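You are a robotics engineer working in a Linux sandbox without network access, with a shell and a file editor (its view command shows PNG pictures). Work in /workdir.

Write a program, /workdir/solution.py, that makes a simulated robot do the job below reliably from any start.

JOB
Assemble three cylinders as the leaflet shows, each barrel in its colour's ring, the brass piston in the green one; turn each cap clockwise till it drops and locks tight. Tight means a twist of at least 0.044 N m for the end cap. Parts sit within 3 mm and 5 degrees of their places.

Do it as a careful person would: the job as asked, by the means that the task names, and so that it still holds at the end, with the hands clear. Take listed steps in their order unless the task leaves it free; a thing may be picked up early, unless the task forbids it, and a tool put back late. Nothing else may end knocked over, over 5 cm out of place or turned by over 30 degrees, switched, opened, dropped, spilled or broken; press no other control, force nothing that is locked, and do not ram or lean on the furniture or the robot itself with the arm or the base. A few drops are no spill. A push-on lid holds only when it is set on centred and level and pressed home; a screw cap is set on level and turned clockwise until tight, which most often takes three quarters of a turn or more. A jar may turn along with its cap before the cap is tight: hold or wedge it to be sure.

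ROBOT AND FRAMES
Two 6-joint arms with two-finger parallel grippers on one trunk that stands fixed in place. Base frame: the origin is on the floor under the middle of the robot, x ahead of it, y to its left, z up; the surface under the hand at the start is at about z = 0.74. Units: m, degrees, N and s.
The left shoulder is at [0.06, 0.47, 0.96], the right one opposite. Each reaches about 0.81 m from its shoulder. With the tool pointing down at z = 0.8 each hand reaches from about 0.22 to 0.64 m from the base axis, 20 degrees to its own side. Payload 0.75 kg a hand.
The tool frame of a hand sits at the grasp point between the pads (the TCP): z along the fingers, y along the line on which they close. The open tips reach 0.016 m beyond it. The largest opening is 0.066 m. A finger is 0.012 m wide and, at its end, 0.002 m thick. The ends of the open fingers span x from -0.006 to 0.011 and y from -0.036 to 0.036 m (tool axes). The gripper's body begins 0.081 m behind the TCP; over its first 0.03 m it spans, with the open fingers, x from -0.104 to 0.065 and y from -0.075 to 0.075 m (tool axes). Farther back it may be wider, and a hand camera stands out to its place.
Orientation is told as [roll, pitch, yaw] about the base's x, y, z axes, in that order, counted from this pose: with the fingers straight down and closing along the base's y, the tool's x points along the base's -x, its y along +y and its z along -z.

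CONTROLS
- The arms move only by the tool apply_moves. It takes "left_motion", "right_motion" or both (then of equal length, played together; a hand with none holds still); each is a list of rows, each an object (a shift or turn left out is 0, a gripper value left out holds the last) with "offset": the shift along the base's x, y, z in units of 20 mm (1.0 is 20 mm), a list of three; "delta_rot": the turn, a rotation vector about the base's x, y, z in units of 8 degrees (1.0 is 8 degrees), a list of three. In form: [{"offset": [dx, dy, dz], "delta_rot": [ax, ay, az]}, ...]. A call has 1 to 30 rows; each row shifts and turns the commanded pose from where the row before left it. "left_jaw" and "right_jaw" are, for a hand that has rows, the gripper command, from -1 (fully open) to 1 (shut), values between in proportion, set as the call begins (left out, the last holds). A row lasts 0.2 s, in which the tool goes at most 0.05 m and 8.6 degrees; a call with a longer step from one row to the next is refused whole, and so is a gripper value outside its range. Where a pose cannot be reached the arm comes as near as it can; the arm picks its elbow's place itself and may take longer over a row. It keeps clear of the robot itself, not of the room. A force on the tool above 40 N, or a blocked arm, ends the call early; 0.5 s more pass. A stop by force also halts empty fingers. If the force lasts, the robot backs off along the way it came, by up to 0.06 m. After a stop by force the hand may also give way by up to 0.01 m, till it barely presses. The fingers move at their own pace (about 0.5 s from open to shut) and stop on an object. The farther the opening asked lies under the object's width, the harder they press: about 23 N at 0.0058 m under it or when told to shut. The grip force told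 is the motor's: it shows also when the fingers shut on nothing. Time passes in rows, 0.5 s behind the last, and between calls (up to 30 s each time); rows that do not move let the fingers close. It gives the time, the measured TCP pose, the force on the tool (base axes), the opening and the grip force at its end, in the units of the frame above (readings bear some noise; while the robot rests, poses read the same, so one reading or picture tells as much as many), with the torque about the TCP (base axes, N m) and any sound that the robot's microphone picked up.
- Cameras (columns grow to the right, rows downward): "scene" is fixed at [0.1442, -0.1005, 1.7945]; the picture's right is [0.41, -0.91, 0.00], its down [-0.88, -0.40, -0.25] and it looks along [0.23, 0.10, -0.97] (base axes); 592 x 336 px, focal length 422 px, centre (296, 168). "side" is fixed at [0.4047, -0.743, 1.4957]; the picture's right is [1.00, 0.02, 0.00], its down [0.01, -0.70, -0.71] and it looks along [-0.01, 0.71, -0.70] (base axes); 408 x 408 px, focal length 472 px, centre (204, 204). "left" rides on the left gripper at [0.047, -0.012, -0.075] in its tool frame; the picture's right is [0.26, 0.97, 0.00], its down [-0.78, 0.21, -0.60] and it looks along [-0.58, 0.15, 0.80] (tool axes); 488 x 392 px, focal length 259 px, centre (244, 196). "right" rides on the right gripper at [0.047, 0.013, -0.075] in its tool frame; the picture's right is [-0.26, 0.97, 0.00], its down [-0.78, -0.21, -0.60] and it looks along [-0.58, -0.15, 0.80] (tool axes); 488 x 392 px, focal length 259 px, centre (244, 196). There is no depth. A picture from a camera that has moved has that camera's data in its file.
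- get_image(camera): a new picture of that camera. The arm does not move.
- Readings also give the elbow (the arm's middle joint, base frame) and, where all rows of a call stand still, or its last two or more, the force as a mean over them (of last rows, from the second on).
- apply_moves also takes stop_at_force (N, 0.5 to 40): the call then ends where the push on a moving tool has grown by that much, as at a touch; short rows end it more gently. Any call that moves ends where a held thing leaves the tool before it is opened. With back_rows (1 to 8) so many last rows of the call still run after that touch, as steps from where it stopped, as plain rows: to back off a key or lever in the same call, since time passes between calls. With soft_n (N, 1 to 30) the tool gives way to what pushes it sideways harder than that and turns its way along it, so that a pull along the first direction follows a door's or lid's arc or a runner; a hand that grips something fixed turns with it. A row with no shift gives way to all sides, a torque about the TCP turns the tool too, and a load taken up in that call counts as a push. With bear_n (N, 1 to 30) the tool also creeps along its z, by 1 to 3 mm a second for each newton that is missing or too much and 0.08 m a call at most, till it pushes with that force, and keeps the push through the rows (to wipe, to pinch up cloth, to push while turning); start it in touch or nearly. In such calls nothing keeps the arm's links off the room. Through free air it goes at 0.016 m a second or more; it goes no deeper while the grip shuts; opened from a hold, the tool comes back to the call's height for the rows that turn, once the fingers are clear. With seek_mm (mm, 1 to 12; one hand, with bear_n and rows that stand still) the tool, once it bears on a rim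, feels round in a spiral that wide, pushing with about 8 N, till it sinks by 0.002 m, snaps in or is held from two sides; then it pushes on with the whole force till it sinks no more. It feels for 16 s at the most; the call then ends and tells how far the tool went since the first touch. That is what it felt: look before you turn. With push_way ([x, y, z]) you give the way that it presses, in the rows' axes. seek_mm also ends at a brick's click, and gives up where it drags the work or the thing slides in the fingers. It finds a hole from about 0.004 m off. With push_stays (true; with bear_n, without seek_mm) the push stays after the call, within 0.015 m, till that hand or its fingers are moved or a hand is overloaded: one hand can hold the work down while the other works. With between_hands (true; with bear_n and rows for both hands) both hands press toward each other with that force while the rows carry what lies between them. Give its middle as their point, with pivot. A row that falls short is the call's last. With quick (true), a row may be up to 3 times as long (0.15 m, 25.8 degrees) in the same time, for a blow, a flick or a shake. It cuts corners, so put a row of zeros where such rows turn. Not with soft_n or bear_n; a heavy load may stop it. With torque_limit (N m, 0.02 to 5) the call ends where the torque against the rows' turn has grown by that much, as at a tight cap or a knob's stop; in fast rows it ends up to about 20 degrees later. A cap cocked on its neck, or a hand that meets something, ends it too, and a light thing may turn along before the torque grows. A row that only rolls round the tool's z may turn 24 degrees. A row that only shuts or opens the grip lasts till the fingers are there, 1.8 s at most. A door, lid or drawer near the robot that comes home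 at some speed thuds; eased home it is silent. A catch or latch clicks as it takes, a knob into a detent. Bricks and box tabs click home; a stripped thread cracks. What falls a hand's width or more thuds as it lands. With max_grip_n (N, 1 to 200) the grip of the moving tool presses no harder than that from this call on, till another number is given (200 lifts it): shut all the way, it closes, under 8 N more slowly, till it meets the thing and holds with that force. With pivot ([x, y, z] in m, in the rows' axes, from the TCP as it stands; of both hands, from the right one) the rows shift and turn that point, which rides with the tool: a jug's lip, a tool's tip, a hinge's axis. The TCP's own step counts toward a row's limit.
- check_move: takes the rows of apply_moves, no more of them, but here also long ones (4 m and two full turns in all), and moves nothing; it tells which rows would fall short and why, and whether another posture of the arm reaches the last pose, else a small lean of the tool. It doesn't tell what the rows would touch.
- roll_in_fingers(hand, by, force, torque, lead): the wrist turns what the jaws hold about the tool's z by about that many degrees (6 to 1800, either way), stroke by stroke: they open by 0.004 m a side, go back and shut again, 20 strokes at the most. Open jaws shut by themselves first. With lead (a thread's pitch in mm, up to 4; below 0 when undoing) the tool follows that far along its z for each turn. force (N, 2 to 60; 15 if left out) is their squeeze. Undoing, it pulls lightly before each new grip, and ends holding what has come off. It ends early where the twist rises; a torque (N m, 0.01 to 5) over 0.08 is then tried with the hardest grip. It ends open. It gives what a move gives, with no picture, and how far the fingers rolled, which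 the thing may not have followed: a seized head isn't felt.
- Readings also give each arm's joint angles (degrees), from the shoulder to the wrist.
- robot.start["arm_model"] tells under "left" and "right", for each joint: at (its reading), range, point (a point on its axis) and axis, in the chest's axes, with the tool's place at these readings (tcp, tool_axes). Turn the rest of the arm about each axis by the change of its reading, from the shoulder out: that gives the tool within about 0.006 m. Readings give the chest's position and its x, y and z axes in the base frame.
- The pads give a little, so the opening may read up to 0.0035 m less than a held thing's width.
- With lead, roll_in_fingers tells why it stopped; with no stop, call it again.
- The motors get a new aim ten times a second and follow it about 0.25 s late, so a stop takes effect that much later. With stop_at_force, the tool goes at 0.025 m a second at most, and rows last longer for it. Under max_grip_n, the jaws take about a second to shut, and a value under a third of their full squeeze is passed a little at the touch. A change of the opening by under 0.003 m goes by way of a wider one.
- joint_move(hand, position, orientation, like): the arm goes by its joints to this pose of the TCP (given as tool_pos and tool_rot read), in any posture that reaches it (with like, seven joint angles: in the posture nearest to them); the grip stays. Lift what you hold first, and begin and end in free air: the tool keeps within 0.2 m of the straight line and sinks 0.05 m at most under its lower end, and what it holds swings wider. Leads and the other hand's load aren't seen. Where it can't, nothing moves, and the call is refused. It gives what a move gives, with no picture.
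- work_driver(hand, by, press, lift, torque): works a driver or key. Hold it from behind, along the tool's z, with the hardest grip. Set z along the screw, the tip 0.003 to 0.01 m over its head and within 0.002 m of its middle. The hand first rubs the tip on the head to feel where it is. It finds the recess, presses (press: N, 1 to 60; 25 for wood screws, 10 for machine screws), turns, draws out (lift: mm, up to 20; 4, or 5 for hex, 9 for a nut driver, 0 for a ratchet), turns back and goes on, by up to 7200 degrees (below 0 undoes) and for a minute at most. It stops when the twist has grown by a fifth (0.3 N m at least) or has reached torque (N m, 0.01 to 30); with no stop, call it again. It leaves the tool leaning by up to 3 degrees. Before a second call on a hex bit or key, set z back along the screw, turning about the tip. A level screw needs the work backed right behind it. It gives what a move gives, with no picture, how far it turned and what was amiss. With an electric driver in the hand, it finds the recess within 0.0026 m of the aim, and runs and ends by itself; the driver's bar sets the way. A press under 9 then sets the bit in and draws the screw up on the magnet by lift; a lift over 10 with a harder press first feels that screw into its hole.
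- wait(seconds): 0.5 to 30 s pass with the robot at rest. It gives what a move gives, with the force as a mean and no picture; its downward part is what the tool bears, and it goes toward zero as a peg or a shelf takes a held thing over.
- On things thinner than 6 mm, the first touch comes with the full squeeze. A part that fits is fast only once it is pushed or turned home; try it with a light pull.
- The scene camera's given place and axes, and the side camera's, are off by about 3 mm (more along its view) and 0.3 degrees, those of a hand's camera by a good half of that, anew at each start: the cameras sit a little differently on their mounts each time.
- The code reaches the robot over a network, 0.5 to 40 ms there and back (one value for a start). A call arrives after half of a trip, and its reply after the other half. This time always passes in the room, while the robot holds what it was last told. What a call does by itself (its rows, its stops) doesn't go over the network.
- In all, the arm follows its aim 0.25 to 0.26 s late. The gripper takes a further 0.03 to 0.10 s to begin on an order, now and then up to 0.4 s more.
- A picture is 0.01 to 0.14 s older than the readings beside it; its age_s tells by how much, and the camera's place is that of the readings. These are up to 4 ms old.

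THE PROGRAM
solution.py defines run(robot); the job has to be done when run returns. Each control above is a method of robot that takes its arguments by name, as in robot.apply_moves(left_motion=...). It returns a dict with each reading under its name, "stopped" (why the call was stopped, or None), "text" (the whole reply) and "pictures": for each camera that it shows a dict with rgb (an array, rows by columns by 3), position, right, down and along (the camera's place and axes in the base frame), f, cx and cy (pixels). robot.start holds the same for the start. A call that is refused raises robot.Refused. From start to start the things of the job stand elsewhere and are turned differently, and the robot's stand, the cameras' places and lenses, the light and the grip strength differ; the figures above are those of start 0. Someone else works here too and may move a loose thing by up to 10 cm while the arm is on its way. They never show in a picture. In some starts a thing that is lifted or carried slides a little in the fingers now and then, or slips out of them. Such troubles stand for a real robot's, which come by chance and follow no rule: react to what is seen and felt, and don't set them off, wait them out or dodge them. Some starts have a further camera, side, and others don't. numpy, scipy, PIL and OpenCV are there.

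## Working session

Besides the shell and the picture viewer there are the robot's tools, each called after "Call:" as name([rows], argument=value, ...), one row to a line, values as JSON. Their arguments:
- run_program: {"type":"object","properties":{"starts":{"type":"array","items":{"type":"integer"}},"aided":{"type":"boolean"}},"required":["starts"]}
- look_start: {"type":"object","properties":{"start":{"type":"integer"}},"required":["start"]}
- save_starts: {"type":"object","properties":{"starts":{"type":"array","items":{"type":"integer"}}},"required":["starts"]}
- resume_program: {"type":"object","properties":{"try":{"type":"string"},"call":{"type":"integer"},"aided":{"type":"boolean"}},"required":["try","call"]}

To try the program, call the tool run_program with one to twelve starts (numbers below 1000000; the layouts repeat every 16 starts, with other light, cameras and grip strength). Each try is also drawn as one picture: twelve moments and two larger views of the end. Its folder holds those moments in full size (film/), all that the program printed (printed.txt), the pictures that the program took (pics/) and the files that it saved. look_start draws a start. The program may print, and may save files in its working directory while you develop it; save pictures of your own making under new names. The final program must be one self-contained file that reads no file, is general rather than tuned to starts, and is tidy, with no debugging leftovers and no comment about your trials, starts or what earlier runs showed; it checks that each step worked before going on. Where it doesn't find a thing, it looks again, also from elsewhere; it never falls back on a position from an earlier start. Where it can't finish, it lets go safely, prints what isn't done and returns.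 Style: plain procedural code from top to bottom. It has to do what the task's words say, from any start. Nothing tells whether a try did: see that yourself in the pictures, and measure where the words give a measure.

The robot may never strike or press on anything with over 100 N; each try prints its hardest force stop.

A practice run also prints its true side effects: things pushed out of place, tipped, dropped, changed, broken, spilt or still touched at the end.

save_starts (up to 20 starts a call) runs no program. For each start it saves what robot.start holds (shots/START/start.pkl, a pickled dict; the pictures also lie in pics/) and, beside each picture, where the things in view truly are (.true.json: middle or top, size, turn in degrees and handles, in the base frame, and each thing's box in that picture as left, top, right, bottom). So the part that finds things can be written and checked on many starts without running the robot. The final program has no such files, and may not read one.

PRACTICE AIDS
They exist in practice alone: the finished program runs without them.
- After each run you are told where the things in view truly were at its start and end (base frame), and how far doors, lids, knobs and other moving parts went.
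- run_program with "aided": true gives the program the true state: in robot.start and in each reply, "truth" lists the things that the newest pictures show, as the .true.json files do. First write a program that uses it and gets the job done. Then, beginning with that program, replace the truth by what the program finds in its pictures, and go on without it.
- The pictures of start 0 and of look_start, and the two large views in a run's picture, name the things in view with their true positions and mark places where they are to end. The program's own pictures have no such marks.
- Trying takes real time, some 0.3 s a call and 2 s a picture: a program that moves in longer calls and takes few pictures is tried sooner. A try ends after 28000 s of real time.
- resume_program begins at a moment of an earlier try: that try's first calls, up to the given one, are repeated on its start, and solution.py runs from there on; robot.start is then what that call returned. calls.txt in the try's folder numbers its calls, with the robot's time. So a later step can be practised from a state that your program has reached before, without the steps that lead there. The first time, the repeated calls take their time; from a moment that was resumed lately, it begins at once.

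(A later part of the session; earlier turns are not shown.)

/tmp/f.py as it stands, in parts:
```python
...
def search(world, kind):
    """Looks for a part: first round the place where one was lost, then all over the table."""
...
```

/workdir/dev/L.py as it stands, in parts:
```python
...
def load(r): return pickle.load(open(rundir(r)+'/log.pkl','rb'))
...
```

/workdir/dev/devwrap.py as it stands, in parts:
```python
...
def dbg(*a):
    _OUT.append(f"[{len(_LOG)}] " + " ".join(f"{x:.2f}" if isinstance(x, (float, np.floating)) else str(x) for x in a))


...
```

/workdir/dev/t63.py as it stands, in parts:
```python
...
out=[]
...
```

```bash
cd /workdir/dev && cat > t72.py <<'EOF'
import pickle,sys,numpy as np
for a in sys.argv[1:]:
    r,lo,hi=a.split(',')
    D=pickle.load(open(f'/workdir/runs/{r}/log.pkl','rb'))
    for i in range(int(lo),int(hi)):
        n,k,p=D['log'][i]
        if isinstance(p,str): print(i+1,n,p); continue
        h='left' if 'left_motion' in k or k.get('hand')=='left' or k.get('camera')=='left' else 'right'
        print(i+1,n,h,len(k.get(h+'_motion',[])),k.get(h+'_jaw'),k.get('max_grip_n'),p['time_s'],p[h+'_tool_pos'],p[h+'_grip_width'],p[h+'_grip_force'],p['stopped'],p.get('sound'))
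EOF
python3 t72.py 053_start314174,45,57 053_start306,246,257; for r in 021_start0 035_start13 040_start50; do grep -B3 -A2 -E "left the tool|has slipped" ../runs/$r/dbg.txt | cut -c1-170 | head -8; done
```

```text
46 apply_moves left 8 None None 112.2 [0.4773, 0.1951, 0.7682] 0.0521 0.1 None None
47 apply_moves left 8 1.0 200 114.6 [0.4773, 0.1948, 0.768] 0.0387 31.2 None None
48 apply_moves left 6 None None 116.3 [0.4768, 0.1952, 0.7949] 0.0387 31.4 None None
[80]    lower [3.57 2.25 1.66 1.39 1.41]
[81]   held 0.90 [-0.49  0.02 -0.04  0.06 -1.16  0.03] lean 0.76 T<barrel 470,1,767 y159 t2>
[81]    in [-0.6   1.04 -6.55]
[83] STOPPED stopped in row 7 (left hand): the held thing left the tool; the commanded pose is now the measured one
[84] TROUBLE stopped in row 7 (left hand): the held thing left the tool; the commanded pose is now the measured one
[86] STEP yellow barrel yellow
[96]     jig left 0.81 [ 0.28 -1.06  1.07  0.39 -0.12 -0.11]
[319]   inner 0.25 0.22 T<spring 472,55,786 y-79 t7>
[319]   gap error -1.70
[321]     jig left 0.81 [-0.53 -0.3  -0.2   0.12 -0.23 -0.03]
[330] STOPPED stopped in row 8 (left hand): the held thing left the tool; the commanded pose is now the measured one
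[331] NOTE n21
[336]     jig left 0.84 [-0.6  -0.25 -0.37  0.14  0.18  0.01]
--
[505]     jig right 0.76 [ 0.51 -1.7   0.48  0.08 -0.32 -0.07]
[582]   cap 0.88 [ 0.62 -0.62  2.87 -2.94 -3.04 -0.  ] T<cap 471,19,782 y174 t4> T<barrel 470,19,766 y130 t0>
[585]     jig right 0.74 [ 0.53 -0.61  0.01  0.26 -0.47  0.07]
[589] NOTE n39
[590] STOPPED stopped in row 1 (right hand): the held thing left the tool; the commanded pose is now the measured one
[591] TROUBLE stopped in row 1 (right hand): the held thing left the tool; the commanded pose is now the measured one
[597]     jig left 0.81 [ 0.12  1.27 -0.04 -0.02 -0.27  0.11]
[597]   cap 0.87 [-0.47 -0.01 -0.04  0.2   0.02  0.  ] T<cap 470,20,779 y175 t0> T<barrel 470,20,766 y131 t0>Traceback (most recent call last):
  File "/workdir/dev/t72.py", line 9, in <module>
    print(i+1,n,h,len(k.get(h+'_motion',[])),k.get(h+'_jaw'),k.get('max_grip_n'),p['time_s'],p[h+'_tool_pos'],p[h+'_grip_width'],p[h+'_grip_force'],p['stopped'],p.get('sound'))
                                                                                 ~^^^^^^^^^^
KeyError: 'time_s'
```

```bash
cd /workdir/dev && for r in ../runs/053_*; do echo -n "$(basename $r): "; grep -E "inner (brass|spring|red)" $r/dbg.txt | sed -E 's/ T<.*//; s/ +inner//; s/piston//; s/ 0.00$//; s/True/T/; s/False/F/' | head -14 | tr '\n' ' '; echo; done
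```

```text
053_start120004: [223] red  T 0.84 [262] brass  T 0.27 [303] red  T 0.56 [341] spring T 0.10 [377] spring F 0.18 [1841] spring T 0.11 0.23 [1851] spring T 0.16 0.10 [1863] spring T 0.10 0.32 [1875] spring T 0.15 0.12 [1886] spring T 0.06 0.52 [1895] spring T 0.07 0.30 [1907] spring T 0.07 0.43 [1916] spring T 0.11 0.25 [1928] spring T 0.09 0.32 
053_start300: [208] red  T 0.81 [250] brass  T 0.43 [284] red  T 0.57 [325] spring T 0.08 [363] spring T 0.10 [405] spring T 0.10 
053_start301: [209] red  T 0.82 [251] brass  T 0.39 [288] red  T 0.61 [341] spring T 0.20 [381] spring T 0.10 [430] spring T 0.12 
053_start304: [226] red  T 0.74 [271] brass  T 0.37 [312] red  T 0.55 [348] spring T 0.04 [385] spring T 0.02 [431] spring T 0.05 [458] spring T 0.08 
053_start305: [226] red  T 0.78 [311] brass  T 0.42 [347] red  T 0.54 [383] spring T 0.12 [590] spring T 0.10 [660] spring T 0.09 [678] spring T 0.06 
053_start306: [236] red  T 0.71 [259] brass  F 0.53 
053_start309: [209] red  T 0.78 [244] brass  T 0.36 [281] red  T 0.51 [325] spring T 0.07 [345] spring T 0.09 [385] spring T 0.02 [422] spring T 0.04 
053_start313: [199] red  T 0.74 [236] brass  T 0.36 [279] red  T 0.57 [326] spring T 0.10 [349] spring T 0.07 [392] spring T 0.05 [432] spring T 0.19 [457] spring T 0.07 
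053_start314174: [201] red  T 0.86 [240] brass  T 0.42 [269] red  T 0.49 [305] spring T 0.06 [332] spring T 0.10 [354] spring T 0.04 [395] spring T 0.07 [431] spring T 0.12 [462] spring T 0.07 
053_start314175: [205] red  T 0.86 [241] brass  T 0.35 [277] red  T 0.54 [317] spring T 0.07 [360] spring T 0.06 [391] spring T 0.05 
053_start314179: [195] red  T 0.77 [242] brass  T 0.42 [283] red  T 0.59 [323] spring T 0.10 [352] spring T 0.06 [381] spring T 0.07 [405] spring T 0.09 
053_start40004: [251] red  T 0.86 [295] brass  T 0.34 [333] red  T 0.54 [374] spring T 0.22 [396] spring T 0.23 [435] spring T 0.03 [482] spring T 0.12 [506] spring T 0.06 
```

```bash
cd /workdir/dev && sed -i 's/if isinstance(p,str): print(i+1,n,p); continue/if isinstance(p,str) or "time_s" not in p: print(i+1,n,p if isinstance(p,str) else ""); continue/' t72.py; python3 t72.py 053_start314174,48,57 053_start306,249,257; python3 - <<'EOF'
import pickle
D=pickle.load(open('/workdir/runs/053_start314174/log.pkl','rb'))
print(D['log'][52][2]['text'][:600])
D=pickle.load(open('/workdir/runs/053_start306/log.pkl','rb'))
print(D['log'][252][2]['text'][:900]); print(D['log'][252][1])
EOF
```

```text
49 get_image 
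50 apply_moves left 10 None None 118.9 [0.4152, 0.0927, 0.8095] 0.0387 31.0 None None
51 apply_moves left 3 None None 120.1 [0.4161, 0.0915, 0.809] 0.0387 30.9 None None
52 get_image 
53 apply_moves left 5 None None 122.2 [0.4057, 0.0923, 0.7951] 0.0107 30.4 None None
54 get_image 
55 apply_moves left 1 None None 122.9 [0.4049, 0.0924, 0.7947] 0.0106 30.3 None None
56 apply_moves left 6 0.4363636363636364 200 124.9 [0.4043, 0.0928, 0.794] 0.0183 0.1 None None
57 apply_moves left 9 None None 127.2 [0.4041, 0.0937, 0.8249] 0.0183 0.2 None None
250 apply_moves right 8 1.0 200 366.6 [0.5561, -0.0442, 0.7704] 0.0068 32.9 None None
251 apply_moves right 5 None None 368.2 [0.5534, -0.0457, 0.7942] 0.0068 32.5 None None
252 get_image 
253 apply_moves right 12 None None 370.5 [0.5027, -0.01, 0.8327] 0.0 23.2 stopped in row 8 (right hand): the held thing left the tool; the commanded pose is now the measured one None
254 joint_move right 0 None None 371.2 [0.5043, -0.0103, 0.8328] 0.0 23.5 None None
255 apply_moves right 1 None None 372.0 [0.5053, -0.0098, 0.8333] 0.0 23.4 None None
256 apply_moves right 6 0.7575757575757576 200 373.9 [0.506, -0.009, 0.8361] 0.008 0.1 None None
257 apply_moves right 10 None None 376.4 [0.5059, -0.0104, 0.8671] 0.008 0.0 None None
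time_s: 122.2
left_tool_pos: [0.4057, 0.0923, 0.7951]
left_tool_rot: [-3.3, 21.1, -112.3]
left_force: [-5.0, 2.0, 6.2]
left_mean force: [-3.93, 1.54, 4.86]
left_torque: [0.13, 0.19, 0.11]
left_grip_width: 0.0107
left_grip_force: 30.4
left_joint angles: [53.8, 53.6, 0.0, 57.8, -16.3, 83.2, -54.0]
left_elbow: [0.2235, 0.2461, 1.0906]
right_tool_pos: [0.3644, -0.4446, 1.04]
right_tool_rot: [0.4, -1.4, -2.8]
right_force: [0.4, 0.3, -0.8]
right_mean force: [0.67, 0.06, 0.07]
right_torque: [0.01, 0.02, -0.01]
right_grip_width: 0.066
right_grip_force: 0.0
right_joint angles: [4.6, -11.0, 0.0, 106.0, 
time_s: 370.5
left_tool_pos: [0.368, 0.4375, 1.0366]
left_tool_rot: [2.9, -0.5, -1.1]
left_force: [1.0, 0.3, 0.2]
left_torque: [-0.01, 0.07, 0.0]
left_grip_width: 0.0656
left_grip_force: 0.0
left_joint angles: [7.9, -9.3, 0.0, 104.9, -2.9, 84.2, 7.1]
left_elbow: [0.0701, 0.4707, 1.2667]
right_tool_pos: [0.5027, -0.01, 0.8327]
right_tool_rot: [4.9, 32.7, -99.9]
right_force: [-3.8, -3.8, -0.7]
right_torque: [0.03, -0.01, 0.04]
right_grip_width: 0.0
right_grip_force: 23.2
right_joint angles: [41.2, 48.5, 0.0, 63.8, 24.6, 40.9, 127.6]
right_elbow: [0.2609, -0.2937, 1.1157]
right joints allow a turn about the tool's z of: [40.0, -300.0]
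chest position: [0.0001, -0.0001, 0.9599]
chest axes: [[1.0, 0.0, 0.0], [0.0, 1.0, 0.0], [0.0, 0.0, 1.0]]
stopped in row 8 (right hand): the held thing left the tool; the commanded pose is now the measured one
{'right_motion': [{'offset': [0.1, 0.075, 1.01], 'delta_rot': [0.055, -0.065, -0.005]}, {'offset': [-0.03, -0.02, 0.78], 'delta_rot': [0.0, -0.0, -0.005]}, {'offset': [0.005, 0.0, -0.0], 'delta_rot': [0.0, -0.0, 0.0]}, {'offset': [-0.985, 0.625, -0.24], 'delta_rot': [0.065, -0.11, 0.8250000000000001]}, {'offset': [-0.805, 0.545, -0.025], 'delta_rot': [0.11, -0.17500000000000002, 0.705]}, {'offset': [-0.785, 0.485, -0.03], 'delta_rot': [0.12, -0.20500000000000002, 0.67]}, {'offset': [-0.77, 0.425, -0.03], 'delta_rot': [0.125, -0.23500000000000001, 0.625]}, {'offset': [-0.75, 0.365, -0.03], 'delta_rot': [0.115, -0.26, 0.58]}, {'offset': [-0.73, 0.31, -0.035], 'delta_rot': [0.115, -0.29, 0.545]}, {'offset': [-0.08, -0.085, -0.795], 'delta_rot': [-0.105, 0.11, -0.0]}, {}, {}]}
```

```bash
cd /workdir/dev && awk -F'[][]' '$2>=383 && $2<=600' ../runs/053_start305/dbg.txt | grep -v " jig " | cut -c1-170 | head -60
```

```text
[383]   inner spring True 0.12 0.00 T<spring 521,0,769 y96 t0>
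[383] NOTE o1.2
[383]   gap error -0.57
[383] STEP spring green
[383]  plan spring [ 555.88 -207.1   754.  ] right tilt -20.00 yaw 230.00 cost 0.06 True
[385]   examine spring 0.49 [-17.72  -7.35   3.05] lean 30.14 T<spring 500,-217,750 y-150 t22>
[385] TROUBLE the spring is not where it was
[388] STEP spring green
[388]  plan spring [ 497.55 -220.91  740.  ] right tilt -20.00 yaw 270.00 cost 0.09 True
[390]   examine spring 0.48 [-1.24  2.81 -0.01] lean 0.40 T<spring 500,-217,750 y-150 t22>
[392]   examine spring 0.62 [1.53 0.19 2.59] lean 23.72 T<spring 500,-217,750 y-150 t22>
[395]   at grip [-0.29 -0.52 -0.54 -0.02  0.08 -0.09]
[396]   closed 14.80
[398]   slides [0.71 0.59 0.71 0.7  0.71 0.68 0.7  0.56 0.69 0.65 0.54 0.64]
[398]   held 0.71 [ 0.84 -0.16 -0.09  4.42 -1.99  1.6 ] lean 2.68 T<spring 493,-217,777 y-150 t0>
[401]   slides [0.41 0.4  0.42 0.38 0.38 0.39 0.35 0.34 0.37 0.34 0.32 0.45]
[401]   held 0.41 [ 0.84 -0.16 -0.09  4.42 -1.99  1.6 ] lean 5.48 T<spring 520,-81,800 y-151 t6>
[401]   axis 0.87 [ 0.06 -0.06 -0.12]
[403]   slides [0.37 0.38 0.36 0.36 0.38 0.34 0.34 0.36 0.37 0.37 0.31 0.36]
[403]   held 0.37 [ 0.84 -0.16 -0.09  4.42 -1.99  1.6 ] lean 4.79 T<spring 520,-81,789 y-151 t6>
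[403]   axis 0.84 [-0.12  0.17  0.17]
[430]   lower 27 [-0.52 -0.16  2.31] 13 T<spring 520,-80,779 y-151 t5>
[432]   slides [0.39 0.4  0.36 0.4  0.41 0.38 0.41 0.4  0.39 0.4  0.35 0.4 ]
[432]   held 0.39 [ 0.84 -0.16 -0.09  4.42 -1.99  1.6 ] lean 7.99 T<spring 519,-80,787 y-151 t6>
[432]   axis 0.87 [-0.63 -0.36 -0.22]
[459]   lower 27 [-0.8  -0.36  2.33] 13 T<spring 519,-80,779 y-151 t5>
[461]   slides [0.37 0.38 0.36 0.38 0.4  0.37 0.4  0.39 0.39 0.38 0.36 0.38]
[461]   held 0.37 [ 0.84 -0.16 -0.09  4.42 -1.99  1.6 ] lean 8.27 T<spring 518,-80,787 y-151 t6>
[461]   axis 0.86 [-0.37  0.02  0.1 ]
[492]   lower 27 [-0.91 -0.28  2.53] 13 T<spring 518,-81,780 y-151 t5>
[494]   slides [0.4  0.43 0.41 0.43 0.44 0.43 0.41 0.44 0.41 0.4  0.42 0.41]
[494]   held 0.40 [ 0.84 -0.16 -0.09  4.42 -1.99  1.6 ] lean 4.04 T<spring 518,-81,787 y-151 t6>
[494]   axis 0.87 [ 0.08 -0.3  -0.  ]
[529]   lower 31 [ 0.09 -0.08  2.46] 13 T<spring 520,-80,780 y-151 t8>
[530] TROUBLE the spring does not go in
[530]  set down [ 356. -116.  740.]
[532]   slides [0.91 0.77 0.9  0.87 0.77 0.86 0.78 0.75 0.78 0.7  0.69 0.7 ]
[532]   held 0.91 [ 1.62 -0.16  0.09  3.64  2.02  1.13] lean 4.07 T<spring 359,-115,764 y-122 t5>
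[540]   lower 7 [0.26 0.26 9.23] 1 T<spring 362,-117,748 y-121 t0>
[544] STEP spring green
[544]  plan spring [ 356.38 -117.34  740.  ] right tilt -27.00 yaw 20.00 cost 0.03 True
[546]   examine spring 0.91 [-0.37 -0.54  0.  ] lean 0.13 T<spring 361,-117,748 y-121 t0>
[548]   examine spring 0.88 [ 0.26 -0.15  0.  ] lean 0.13 T<spring 361,-117,748 y-121 t0>
[558]   at grip [-0.18 -0.23 -0.99 -0.24 -0.07 -0.64]
[559]   closed 14.90
[561]   slides [0.9  0.92 0.88 0.82 0.86 0.75 0.71 0.79 0.67 0.61 0.7  0.6 ]
[561]   held 0.90 [ 0.35 -0.63  0.06  1.6   0.99  0.81] lean 2.80 T<spring 360,-119,773 y-121 t1>
[564]   slides [0.5  0.49 0.5  0.5  0.5  0.5  0.46 0.48 0.42 0.41 0.46 0.44]
[564]   held 0.50 [ 0.35 -0.63  0.06  1.6   0.99  0.81] lean 4.05 T<spring 521,-81,805 y147 t6>
[564]   axis 0.88 [-1.   -0.64 -0.33]
[566]   slides [0.43 0.42 0.4  0.41 0.42 0.41 0.37 0.36 0.38 0.23 0.31 0.44]
[566]   held 0.43 [ 0.35 -0.63  0.06  1.6   0.99  0.81] lean 3.78 T<spring 520,-82,794 y147 t6>
[566]   axis 0.83 [-0.27  0.29  0.29]
[580]   lower 12 [-1.12 -0.75 -0.48] 0 T<spring 518,-81,780 y146 t5>
[584]    unsettled [ 1.54  0.83  0.81  0.04 -0.01 -0.49]
[590]   inner spring True 0.10 0.00 T<spring 519,-81,769 y145 t0>
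[590] NOTE o0.7
[590]   gap error -0.59
[590] STEP spring white
[590]  plan spring [277.53 173.4  740.01] right tilt -40.00 yaw 270.00 cost 0.62 True
```

```bash
cd /workdir/dev && cat > t73.py <<'EOF'
import glob,re,os,numpy as np
tot=0
for d in sorted(glob.glob('/workdir/runs/0[3-9]*')):
    f=d+'/dbg.txt'
    if not os.path.exists(f): continue
    L=open(f).read().splitlines()
    n=sum(' closed ' in l for l in L)
    if n<10: continue
    tot+=1; out=[]; kind=None; seen=False
    for l in L:
        m=re.search(r' plan (\w+ ?\w*) \[',l)
        if m: kind=m.group(1); seen=False
        m=re.match(r'\[(\d+)\]\s+held (\S+) \[(.*?)\]',l)
        if m and not seen:
            v=np.array(m.group(3).split(),float)
            if v[2]>1.8 and 'spring' not in kind or v[2]>2.8: out.append(f'{m.group(1)} {kind} {v[2]:.1f}'); seen=True
    if out: print(os.path.basename(d),out)
print(tot)
EOF
python3 t73.py; ls ../runs/053_start314174/pics | sed -n 1,40p | tr '\n' ' '
```

```text
033_start10 ['196 red piston 2.5', '261 brass piston 2.8']
033_start11 ['178 red piston 2.8', '256 red piston 2.7', '374 spring 7.4']
033_start3 ['221 brass piston 5.6', '607 cap 1.8']
033_start4 ['204 red piston 8.4', '239 brass piston 2.8', '275 red piston 2.5']
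033_start7 ['208 brass piston 5.9', '242 red piston 5.3', '280 spring 7.6']
033_start8 ['229 brass piston 2.8']
033_start9 ['217 brass piston 2.7']
034_start0 ['266 red piston 2.6']
034_start12 ['183 red piston 5.3', '224 brass piston 2.8']
034_start14 ['210 brass piston 5.3']
034_start15 ['242 red piston 8.5']
034_start6 ['276 red piston 2.8']
035_start1 ['200 red piston 2.7', '347 red piston 5.7']
035_start12 ['165 red piston 2.7', '202 brass piston 2.8']
035_start13 ['250 red piston 2.5']
035_start6 ['214 brass piston 8.4', '266 red piston 2.8']
036_start1 ['194 red piston 8.0']
036_start13 ['213 brass piston 6.9', '251 red piston 2.5']
036_start4 ['56 yellow barrel 4.3', '194 brass piston 2.8', '233 red piston 2.5']
037_start33 ['266 brass piston 2.8']
037_start34 ['170 red piston 2.7', '251 red piston 2.6']
037_start36 ['214 brass piston 2.8', '258 red piston 2.5']
037_start38 ['173 red piston 5.2']
037_start40 ['178 red piston 2.6']
037_start41 ['210 brass piston 2.7', '261 red piston 2.5']
037_start43 ['255 red piston 2.6', '517 cap 1.9']
040_start44 ['168 red piston 5.3']
040_start45 ['265 red piston 2.5']
040_start46 ['209 brass piston 2.7', '251 red piston 5.7']
040_start48 ['177 red piston 5.6', '253 red piston 2.6']
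040_start49 ['200 red piston 2.6']
040_start50 ['248 red piston 2.6']
040_start55 ['232 red piston 5.0']
041_start58 ['169 red piston 2.5']
041_start59 ['260 red piston 5.3']
041_start60 ['180 red piston 2.7']
041_start62 ['203 brass piston 2.7']
041_start64 ['105 green barrel 4.7']
041_start65 ['277 brass piston 2.8']
041_start71 ['131 white barrel 2.1']
045_start11013 ['653 cap 3.4']
045_start21001 ['207 brass piston 2.7']
045_start22010 ['174 red piston 2.7']
045_start23003 ['524 cap 1.9']
045_start25012 ['222 brass piston 2.8', '255 red piston 2.5']
045_start26000 ['140 white barrel 3.3', '183 red piston 2.8']
045_start28002 ['173 red piston 2.7']
045_start29011 ['235 brass piston 5.6']
053_start120004 ['280 red piston 4.6']
053_start300 ['225 brass piston 5.6']
053_start313 ['209 brass piston 2.7']
053_start40004 ['304 red piston 2.5']
82
000_left.json 000_left.png 000_right.json 000_right.png 000_scene.json 000_scene.png 000_side.json 000_side.png 006_scene.json 006_scene.png 008_left.json 008_left.png 009_left.json 009_left.png 012_left.json 012_left.png 014_left.json 014_left.png 018_right.json 018_right.png 019_right.json 019_right.png 022_right.json 022_right.png 024_right.json 024_right.png 028_right.json 028_right.png 032_right.json 032_right.png 035_right.json 035_right.png 037_right.json 037_right.png 042_left.json 042_left.png 046_left.json 046_left.png 049_left.json 049_left.png 
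```

```bash
cd /workdir/dev && cat strip.py; cat > t74.py <<'EOF'
import glob,re,os,pickle,numpy as np
from scipy.spatial.transform import Rotation as R
tot=0;holds=0
for d in sorted(glob.glob('/workdir/runs/0[3-9]*')):
    if not os.path.exists(d+'/log.pkl'): continue
    D=pickle.load(open(d+'/log.pkl','rb'))
    if not D['start'].get('truth') or len(D['log'])<400: continue
    tot+=1; out=[]
    prev={'left':None,'right':None}
    for i,(n,k,p) in enumerate(D['log']):
        if isinstance(p,str) or 'time_s' not in p or not p.get('truth'): continue
        for h in prev:
            if p[h+'_grip_force']<5: prev[h]=None; continue
            A=R.from_euler('xyz',p[h+'_tool_rot'],degrees=True).as_matrix()@np.diag([-1,1,-1]); o=np.array(p[h+'_tool_pos'])
            w=p[h+'_grip_width']*1000
            nm='piston' if w<10 else 'spring' if w<20 else None
            c=[t for t in p['truth'] if (nm in t['name'] if nm else ('barrel' in t['name'] or t['name']=='end cap'))]
            if not c: continue
            t=min(c,key=lambda t:np.linalg.norm(np.array(t['centre'])-o-A[:,2]*.015))
            v=(np.array(t['centre'])-o)@A*1000
            if np.linalg.norm(v)>35: continue
            if prev[h] is None: holds+=1
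            elif prev[h][1]==t['name'] and v[2]-prev[h][0][2]>2.2: out.append(f"{i+1} {t['name'].split()[-1]} {(v-prev[h][0]).round(1)}")
            prev[h]=(v,t['name'])
    if out: print(os.path.basename(d),'; '.join(out[:5]))
print(tot,holds)
EOF
python3 t74.py | cut -c1-220 | tail -50
```

```text
import sys,glob,json,cv2,numpy as np
T=[]
for a in sys.argv[1:]:
    run,lo,hi=a.split(',')
    for f in sorted(glob.glob(f'/workdir/runs/{run}/pics/*.png')):
        n=int(f.split('/')[-1].split('_')[0])
        if int(lo)<=n<=int(hi):
            t=cv2.resize(cv2.imread(f)[60:260,144:344],(140,140),interpolation=cv2.INTER_AREA); cv2.putText(t,str(n),(2,12),0,.45,(0,0,255),1); T.append(t)
T+=[T[0]*0]*(-len(T)%10); cv2.imwrite('/workdir/dev/m6.png',np.vstack([np.hstack(T[i:i+10]) for i in range(0,len(T),10)]))
031_start2 57 barrel [-3.3 -3.7  3.7]
031_start6 1000 cap [ 2.8 -2.3  2.3]; 1358 cap [2.7 0.3 2.4]
033_start10 418 spring [-1.4  1.4  7. ]
033_start11 54 barrel [0.5 0.8 3.2]; 455 cap [-0.6  0.6  2.6]; 552 cap [-3.4  4.2  7.2]; 656 cap [-4.3  4.6  4.7]
033_start8 461 cap [-0.  -5.4  3.3]
034_start13 89 barrel [-2.3 -3.4  4.5]; 324 spring [0.6 2.  2.2]
034_start14 326 spring [2.2 5.7 2.3]
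034_start2 414 cap [ 7.8 -4.   4.4]
035_start13 91 barrel [-2.1 -2.6  2.9]; 416 cap [ 4.4 -2.8  7.5]; 572 cap [ 3.  -3.3  6.2]
036_start12 232 piston [ 1.9 -3.8  2.3]
036_start13 89 barrel [-2.6 -2.6  4.1]; 292 spring [0.5 1.6 2.7]; 576 cap [-0.3 -1.9  2.4]
036_start4 569 cap [ 5.  -9.3  2.3]
037_start34 424 cap [ 8.6 -6.6  6.9]
037_start35 294 spring [1.4 4.7 2.4]; 974 spring [-6.3  2.6  3.1]; 1458 spring [-6.1  1.9  3.7]; 1619 spring [-5.6  2.9  4.7]
037_start36 432 cap [  8.8 -21.4  14.8]
037_start39 85 barrel [-3.3 -2.2  2.3]
037_start40 135 barrel [ 0.5 -0.8  2.6]; 413 cap [-2.  -0.2  5.9]
037_start42 455 spring [-0.5  1.   2.8]
037_start43 53 barrel [0.6 0.7 4.1]; 428 cap [-0.7  1.3  3.4]; 515 cap [-3.3 -0.1  7.2]; 636 cap [-4.   6.2  4.4]
040_start44 220 piston [ 1.8 -2.6  2.4]; 259 piston [ 1.4 -3.   3.1]
040_start45 91 barrel [-3.6 -3.6  3.8]; 340 spring [-0.9  1.6  2.5]; 427 cap [ 3.6 -4.6  5.4]; 525 cap [ 1.5 -3.   3.2]
040_start50 530 cap [ 5.1 -9.8  4.3]
040_start51 95 barrel [ 1.3 -1.4  2.2]
040_start52 437 cap [10.6 -9.1  8.7]; 530 cap [ 7.9 -9.   2.6]
040_start55 130 barrel [-6.4  5.4  2.2]; 368 spring [2.4 3.3 2.3]
041_start56 129 barrel [ 0.3 -1.   2.3]; 400 cap [ 0.1 -0.4  6.8]
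041_start59 53 barrel [0.4 1.2 3.8]; 379 spring [1.3 0.1 2.4]; 504 cap [-0.2  2.   3.3]; 587 cap [-1.7  3.   8.7]; 687 cap [-3.8  5.   3.9]
041_start60 224 piston [ 1.4 -3.   2.5]; 258 piston [ 1.4 -3.6  2.4]
041_start61 90 barrel [-3.3 -2.2  3.7]; 294 spring [-0.2  1.7  2.4]; 418 cap [ 2.5 -2.7  7.7]; 513 cap [ 1.4 -3.8  2.4]
041_start62 324 spring [1.8 5.4 2.3]
041_start64 103 barrel [-5.8 -3.5  7.2]
041_start67 310 spring [1.2 4.4 2.7]
041_start71 129 barrel [-8.6  5.3  3.4]
045_start11013 651 cap [1.2 0.4 3.5]
045_start20008 412 cap [-0.9  0.7  6.4]; 498 cap [ 1.1 -2.6  2.4]
045_start22010 394 spring [-1.1  1.2  3.4]
045_start23003 59 barrel [0.8 1.9 4. ]; 437 cap [-0.4  0.9  3.7]; 522 cap [-2.2 -2.4  7.4]; 638 cap [-3.   1.2  4.8]
045_start25012 420 cap [12.4 -0.4  4.3]
045_start28002 298 spring [-7.8  4.4  2.3]; 430 cap [ 9.  -3.3  6.2]
051_start203 52 barrel [ 0.3 -0.4  3.4]
052_start203 53 barrel [0.5 1.4 4. ]
052_start70007 402 barrel [-7.7  4.7  2.6]
053_start120004 276 piston [-1.6  4.   2.8]
053_start300 262 piston [ 1.7 -3.5  2.4]
053_start301 97 barrel [-3.5 -3.6  3.9]; 302 spring [-1.5  1.6  6.5]; 446 cap [ 2.2 -2.6  4.9]; 535 cap [ 1.8 -3.7  3. ]
053_start304 100 barrel [-2.2 -5.7  3.6]
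053_start305 261 piston [9.4 4.3 2.5]
053_start40004 522 cap [11.  -9.1  8.7]
97 1302
```

```bash
cd /workdir/dev && python3 - <<'EOF'
import cv2,glob,numpy as np
def pics(run,lo,hi):
    F=sorted(glob.glob(f'/workdir/runs/{run}/pics/*.png'),key=lambda f:int(f.split('/')[-1].split('_')[0]))
    return [f for f in F if lo<=int(f.split('/')[-1].split('_')[0])<=hi]
print([f.split('/')[-1] for f in pics('053_start314174',40,90)])
print([f.split('/')[-1] for f in pics('053_start306',250,360)])
import pickle
for r,c in (('053_start314174',54),('053_start306',252)):
    D=pickle.load(open(f'/workdir/runs/{r}/log.pkl','rb'))
    F=pics(r,1,99999); G=[i+1 for i,l in enumerate(D['log']) if l[0]=='get_image']
    print(len(F),len(G),[(g,f.split('/')[-1]) for g,f in zip(G,F) if abs(g-c)<16])
EOF
```

```text
['042_left.png', '046_left.png', '049_left.png', '051_left.png', '054_left.png', '056_left.png', '062_left.png', '065_left.png', '068_left.png', '074_left.png', '076_left.png', '079_left.png', '086_left.png', '089_left.png']
['267_left.png', '271_right.png', '273_right.png', '285_right.png', '292_right.png', '297_right.png', '300_right.png', '302_right.png', '306_left.png', '311_right.png', '313_right.png', '316_left.png', '320_right.png', '323_left.png', '325_left.png', '330_left.png', '333_left.png', '335_left.png', '337_left.png', '340_right.png', '344_left.png', '347_right.png', '349_right.png', '351_right.png', '355_left.png', '357_left.png']
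108 108 [(40, '051_left.png'), (42, '054_left.png'), (44, '056_left.png'), (49, '062_left.png'), (52, '065_left.png'), (54, '068_left.png'), (59, '074_left.png'), (61, '076_left.png'), (63, '079_left.png'), (69, '086_left.png')]
158 158 [(239, '271_right.png'), (241, '273_right.png'), (252, '285_right.png'), (259, '292_right.png'), (264, '297_right.png'), (266, '300_right.png')]
```

```bash
cd /workdir/dev && cat > pic.py <<'EOF'
import sys,glob,pickle,cv2,numpy as np
def path(run,call):
    D=pickle.load(open(f'/workdir/runs/{run}/log.pkl','rb'))
    F=sorted((f for f in glob.glob(f'/workdir/runs/{run}/pics/*.png') if '/000_' not in f),key=lambda f:int(f.split('/')[-1].split('_')[0]))
    G=[i+1 for i,l in enumerate(D['log']) if l[0]=='get_image']
    return dict(zip(G[::-1],F[::-1]))[call]
if __name__=='__main__':
    T=[]
    for a in sys.argv[1:]:
        r,*cs=a.split(',')
        for c in cs:
            t=cv2.imread(path(r,int(c))); cv2.putText(t,f'{r} {c}',(2,14),0,.5,(0,0,255),1); T.append(t)
    n=min(3,len(T)); T+=[T[0]*0]*(-len(T)%n); cv2.imwrite('/workdir/dev/m7.png',np.vstack([np.hstack(T[i:i+n]) for i in range(0,len(T),n)]))
EOF
python3 pic.py 053_start314174,52,54,59 053_start306,252,266,276
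```

```text
(no output)
```

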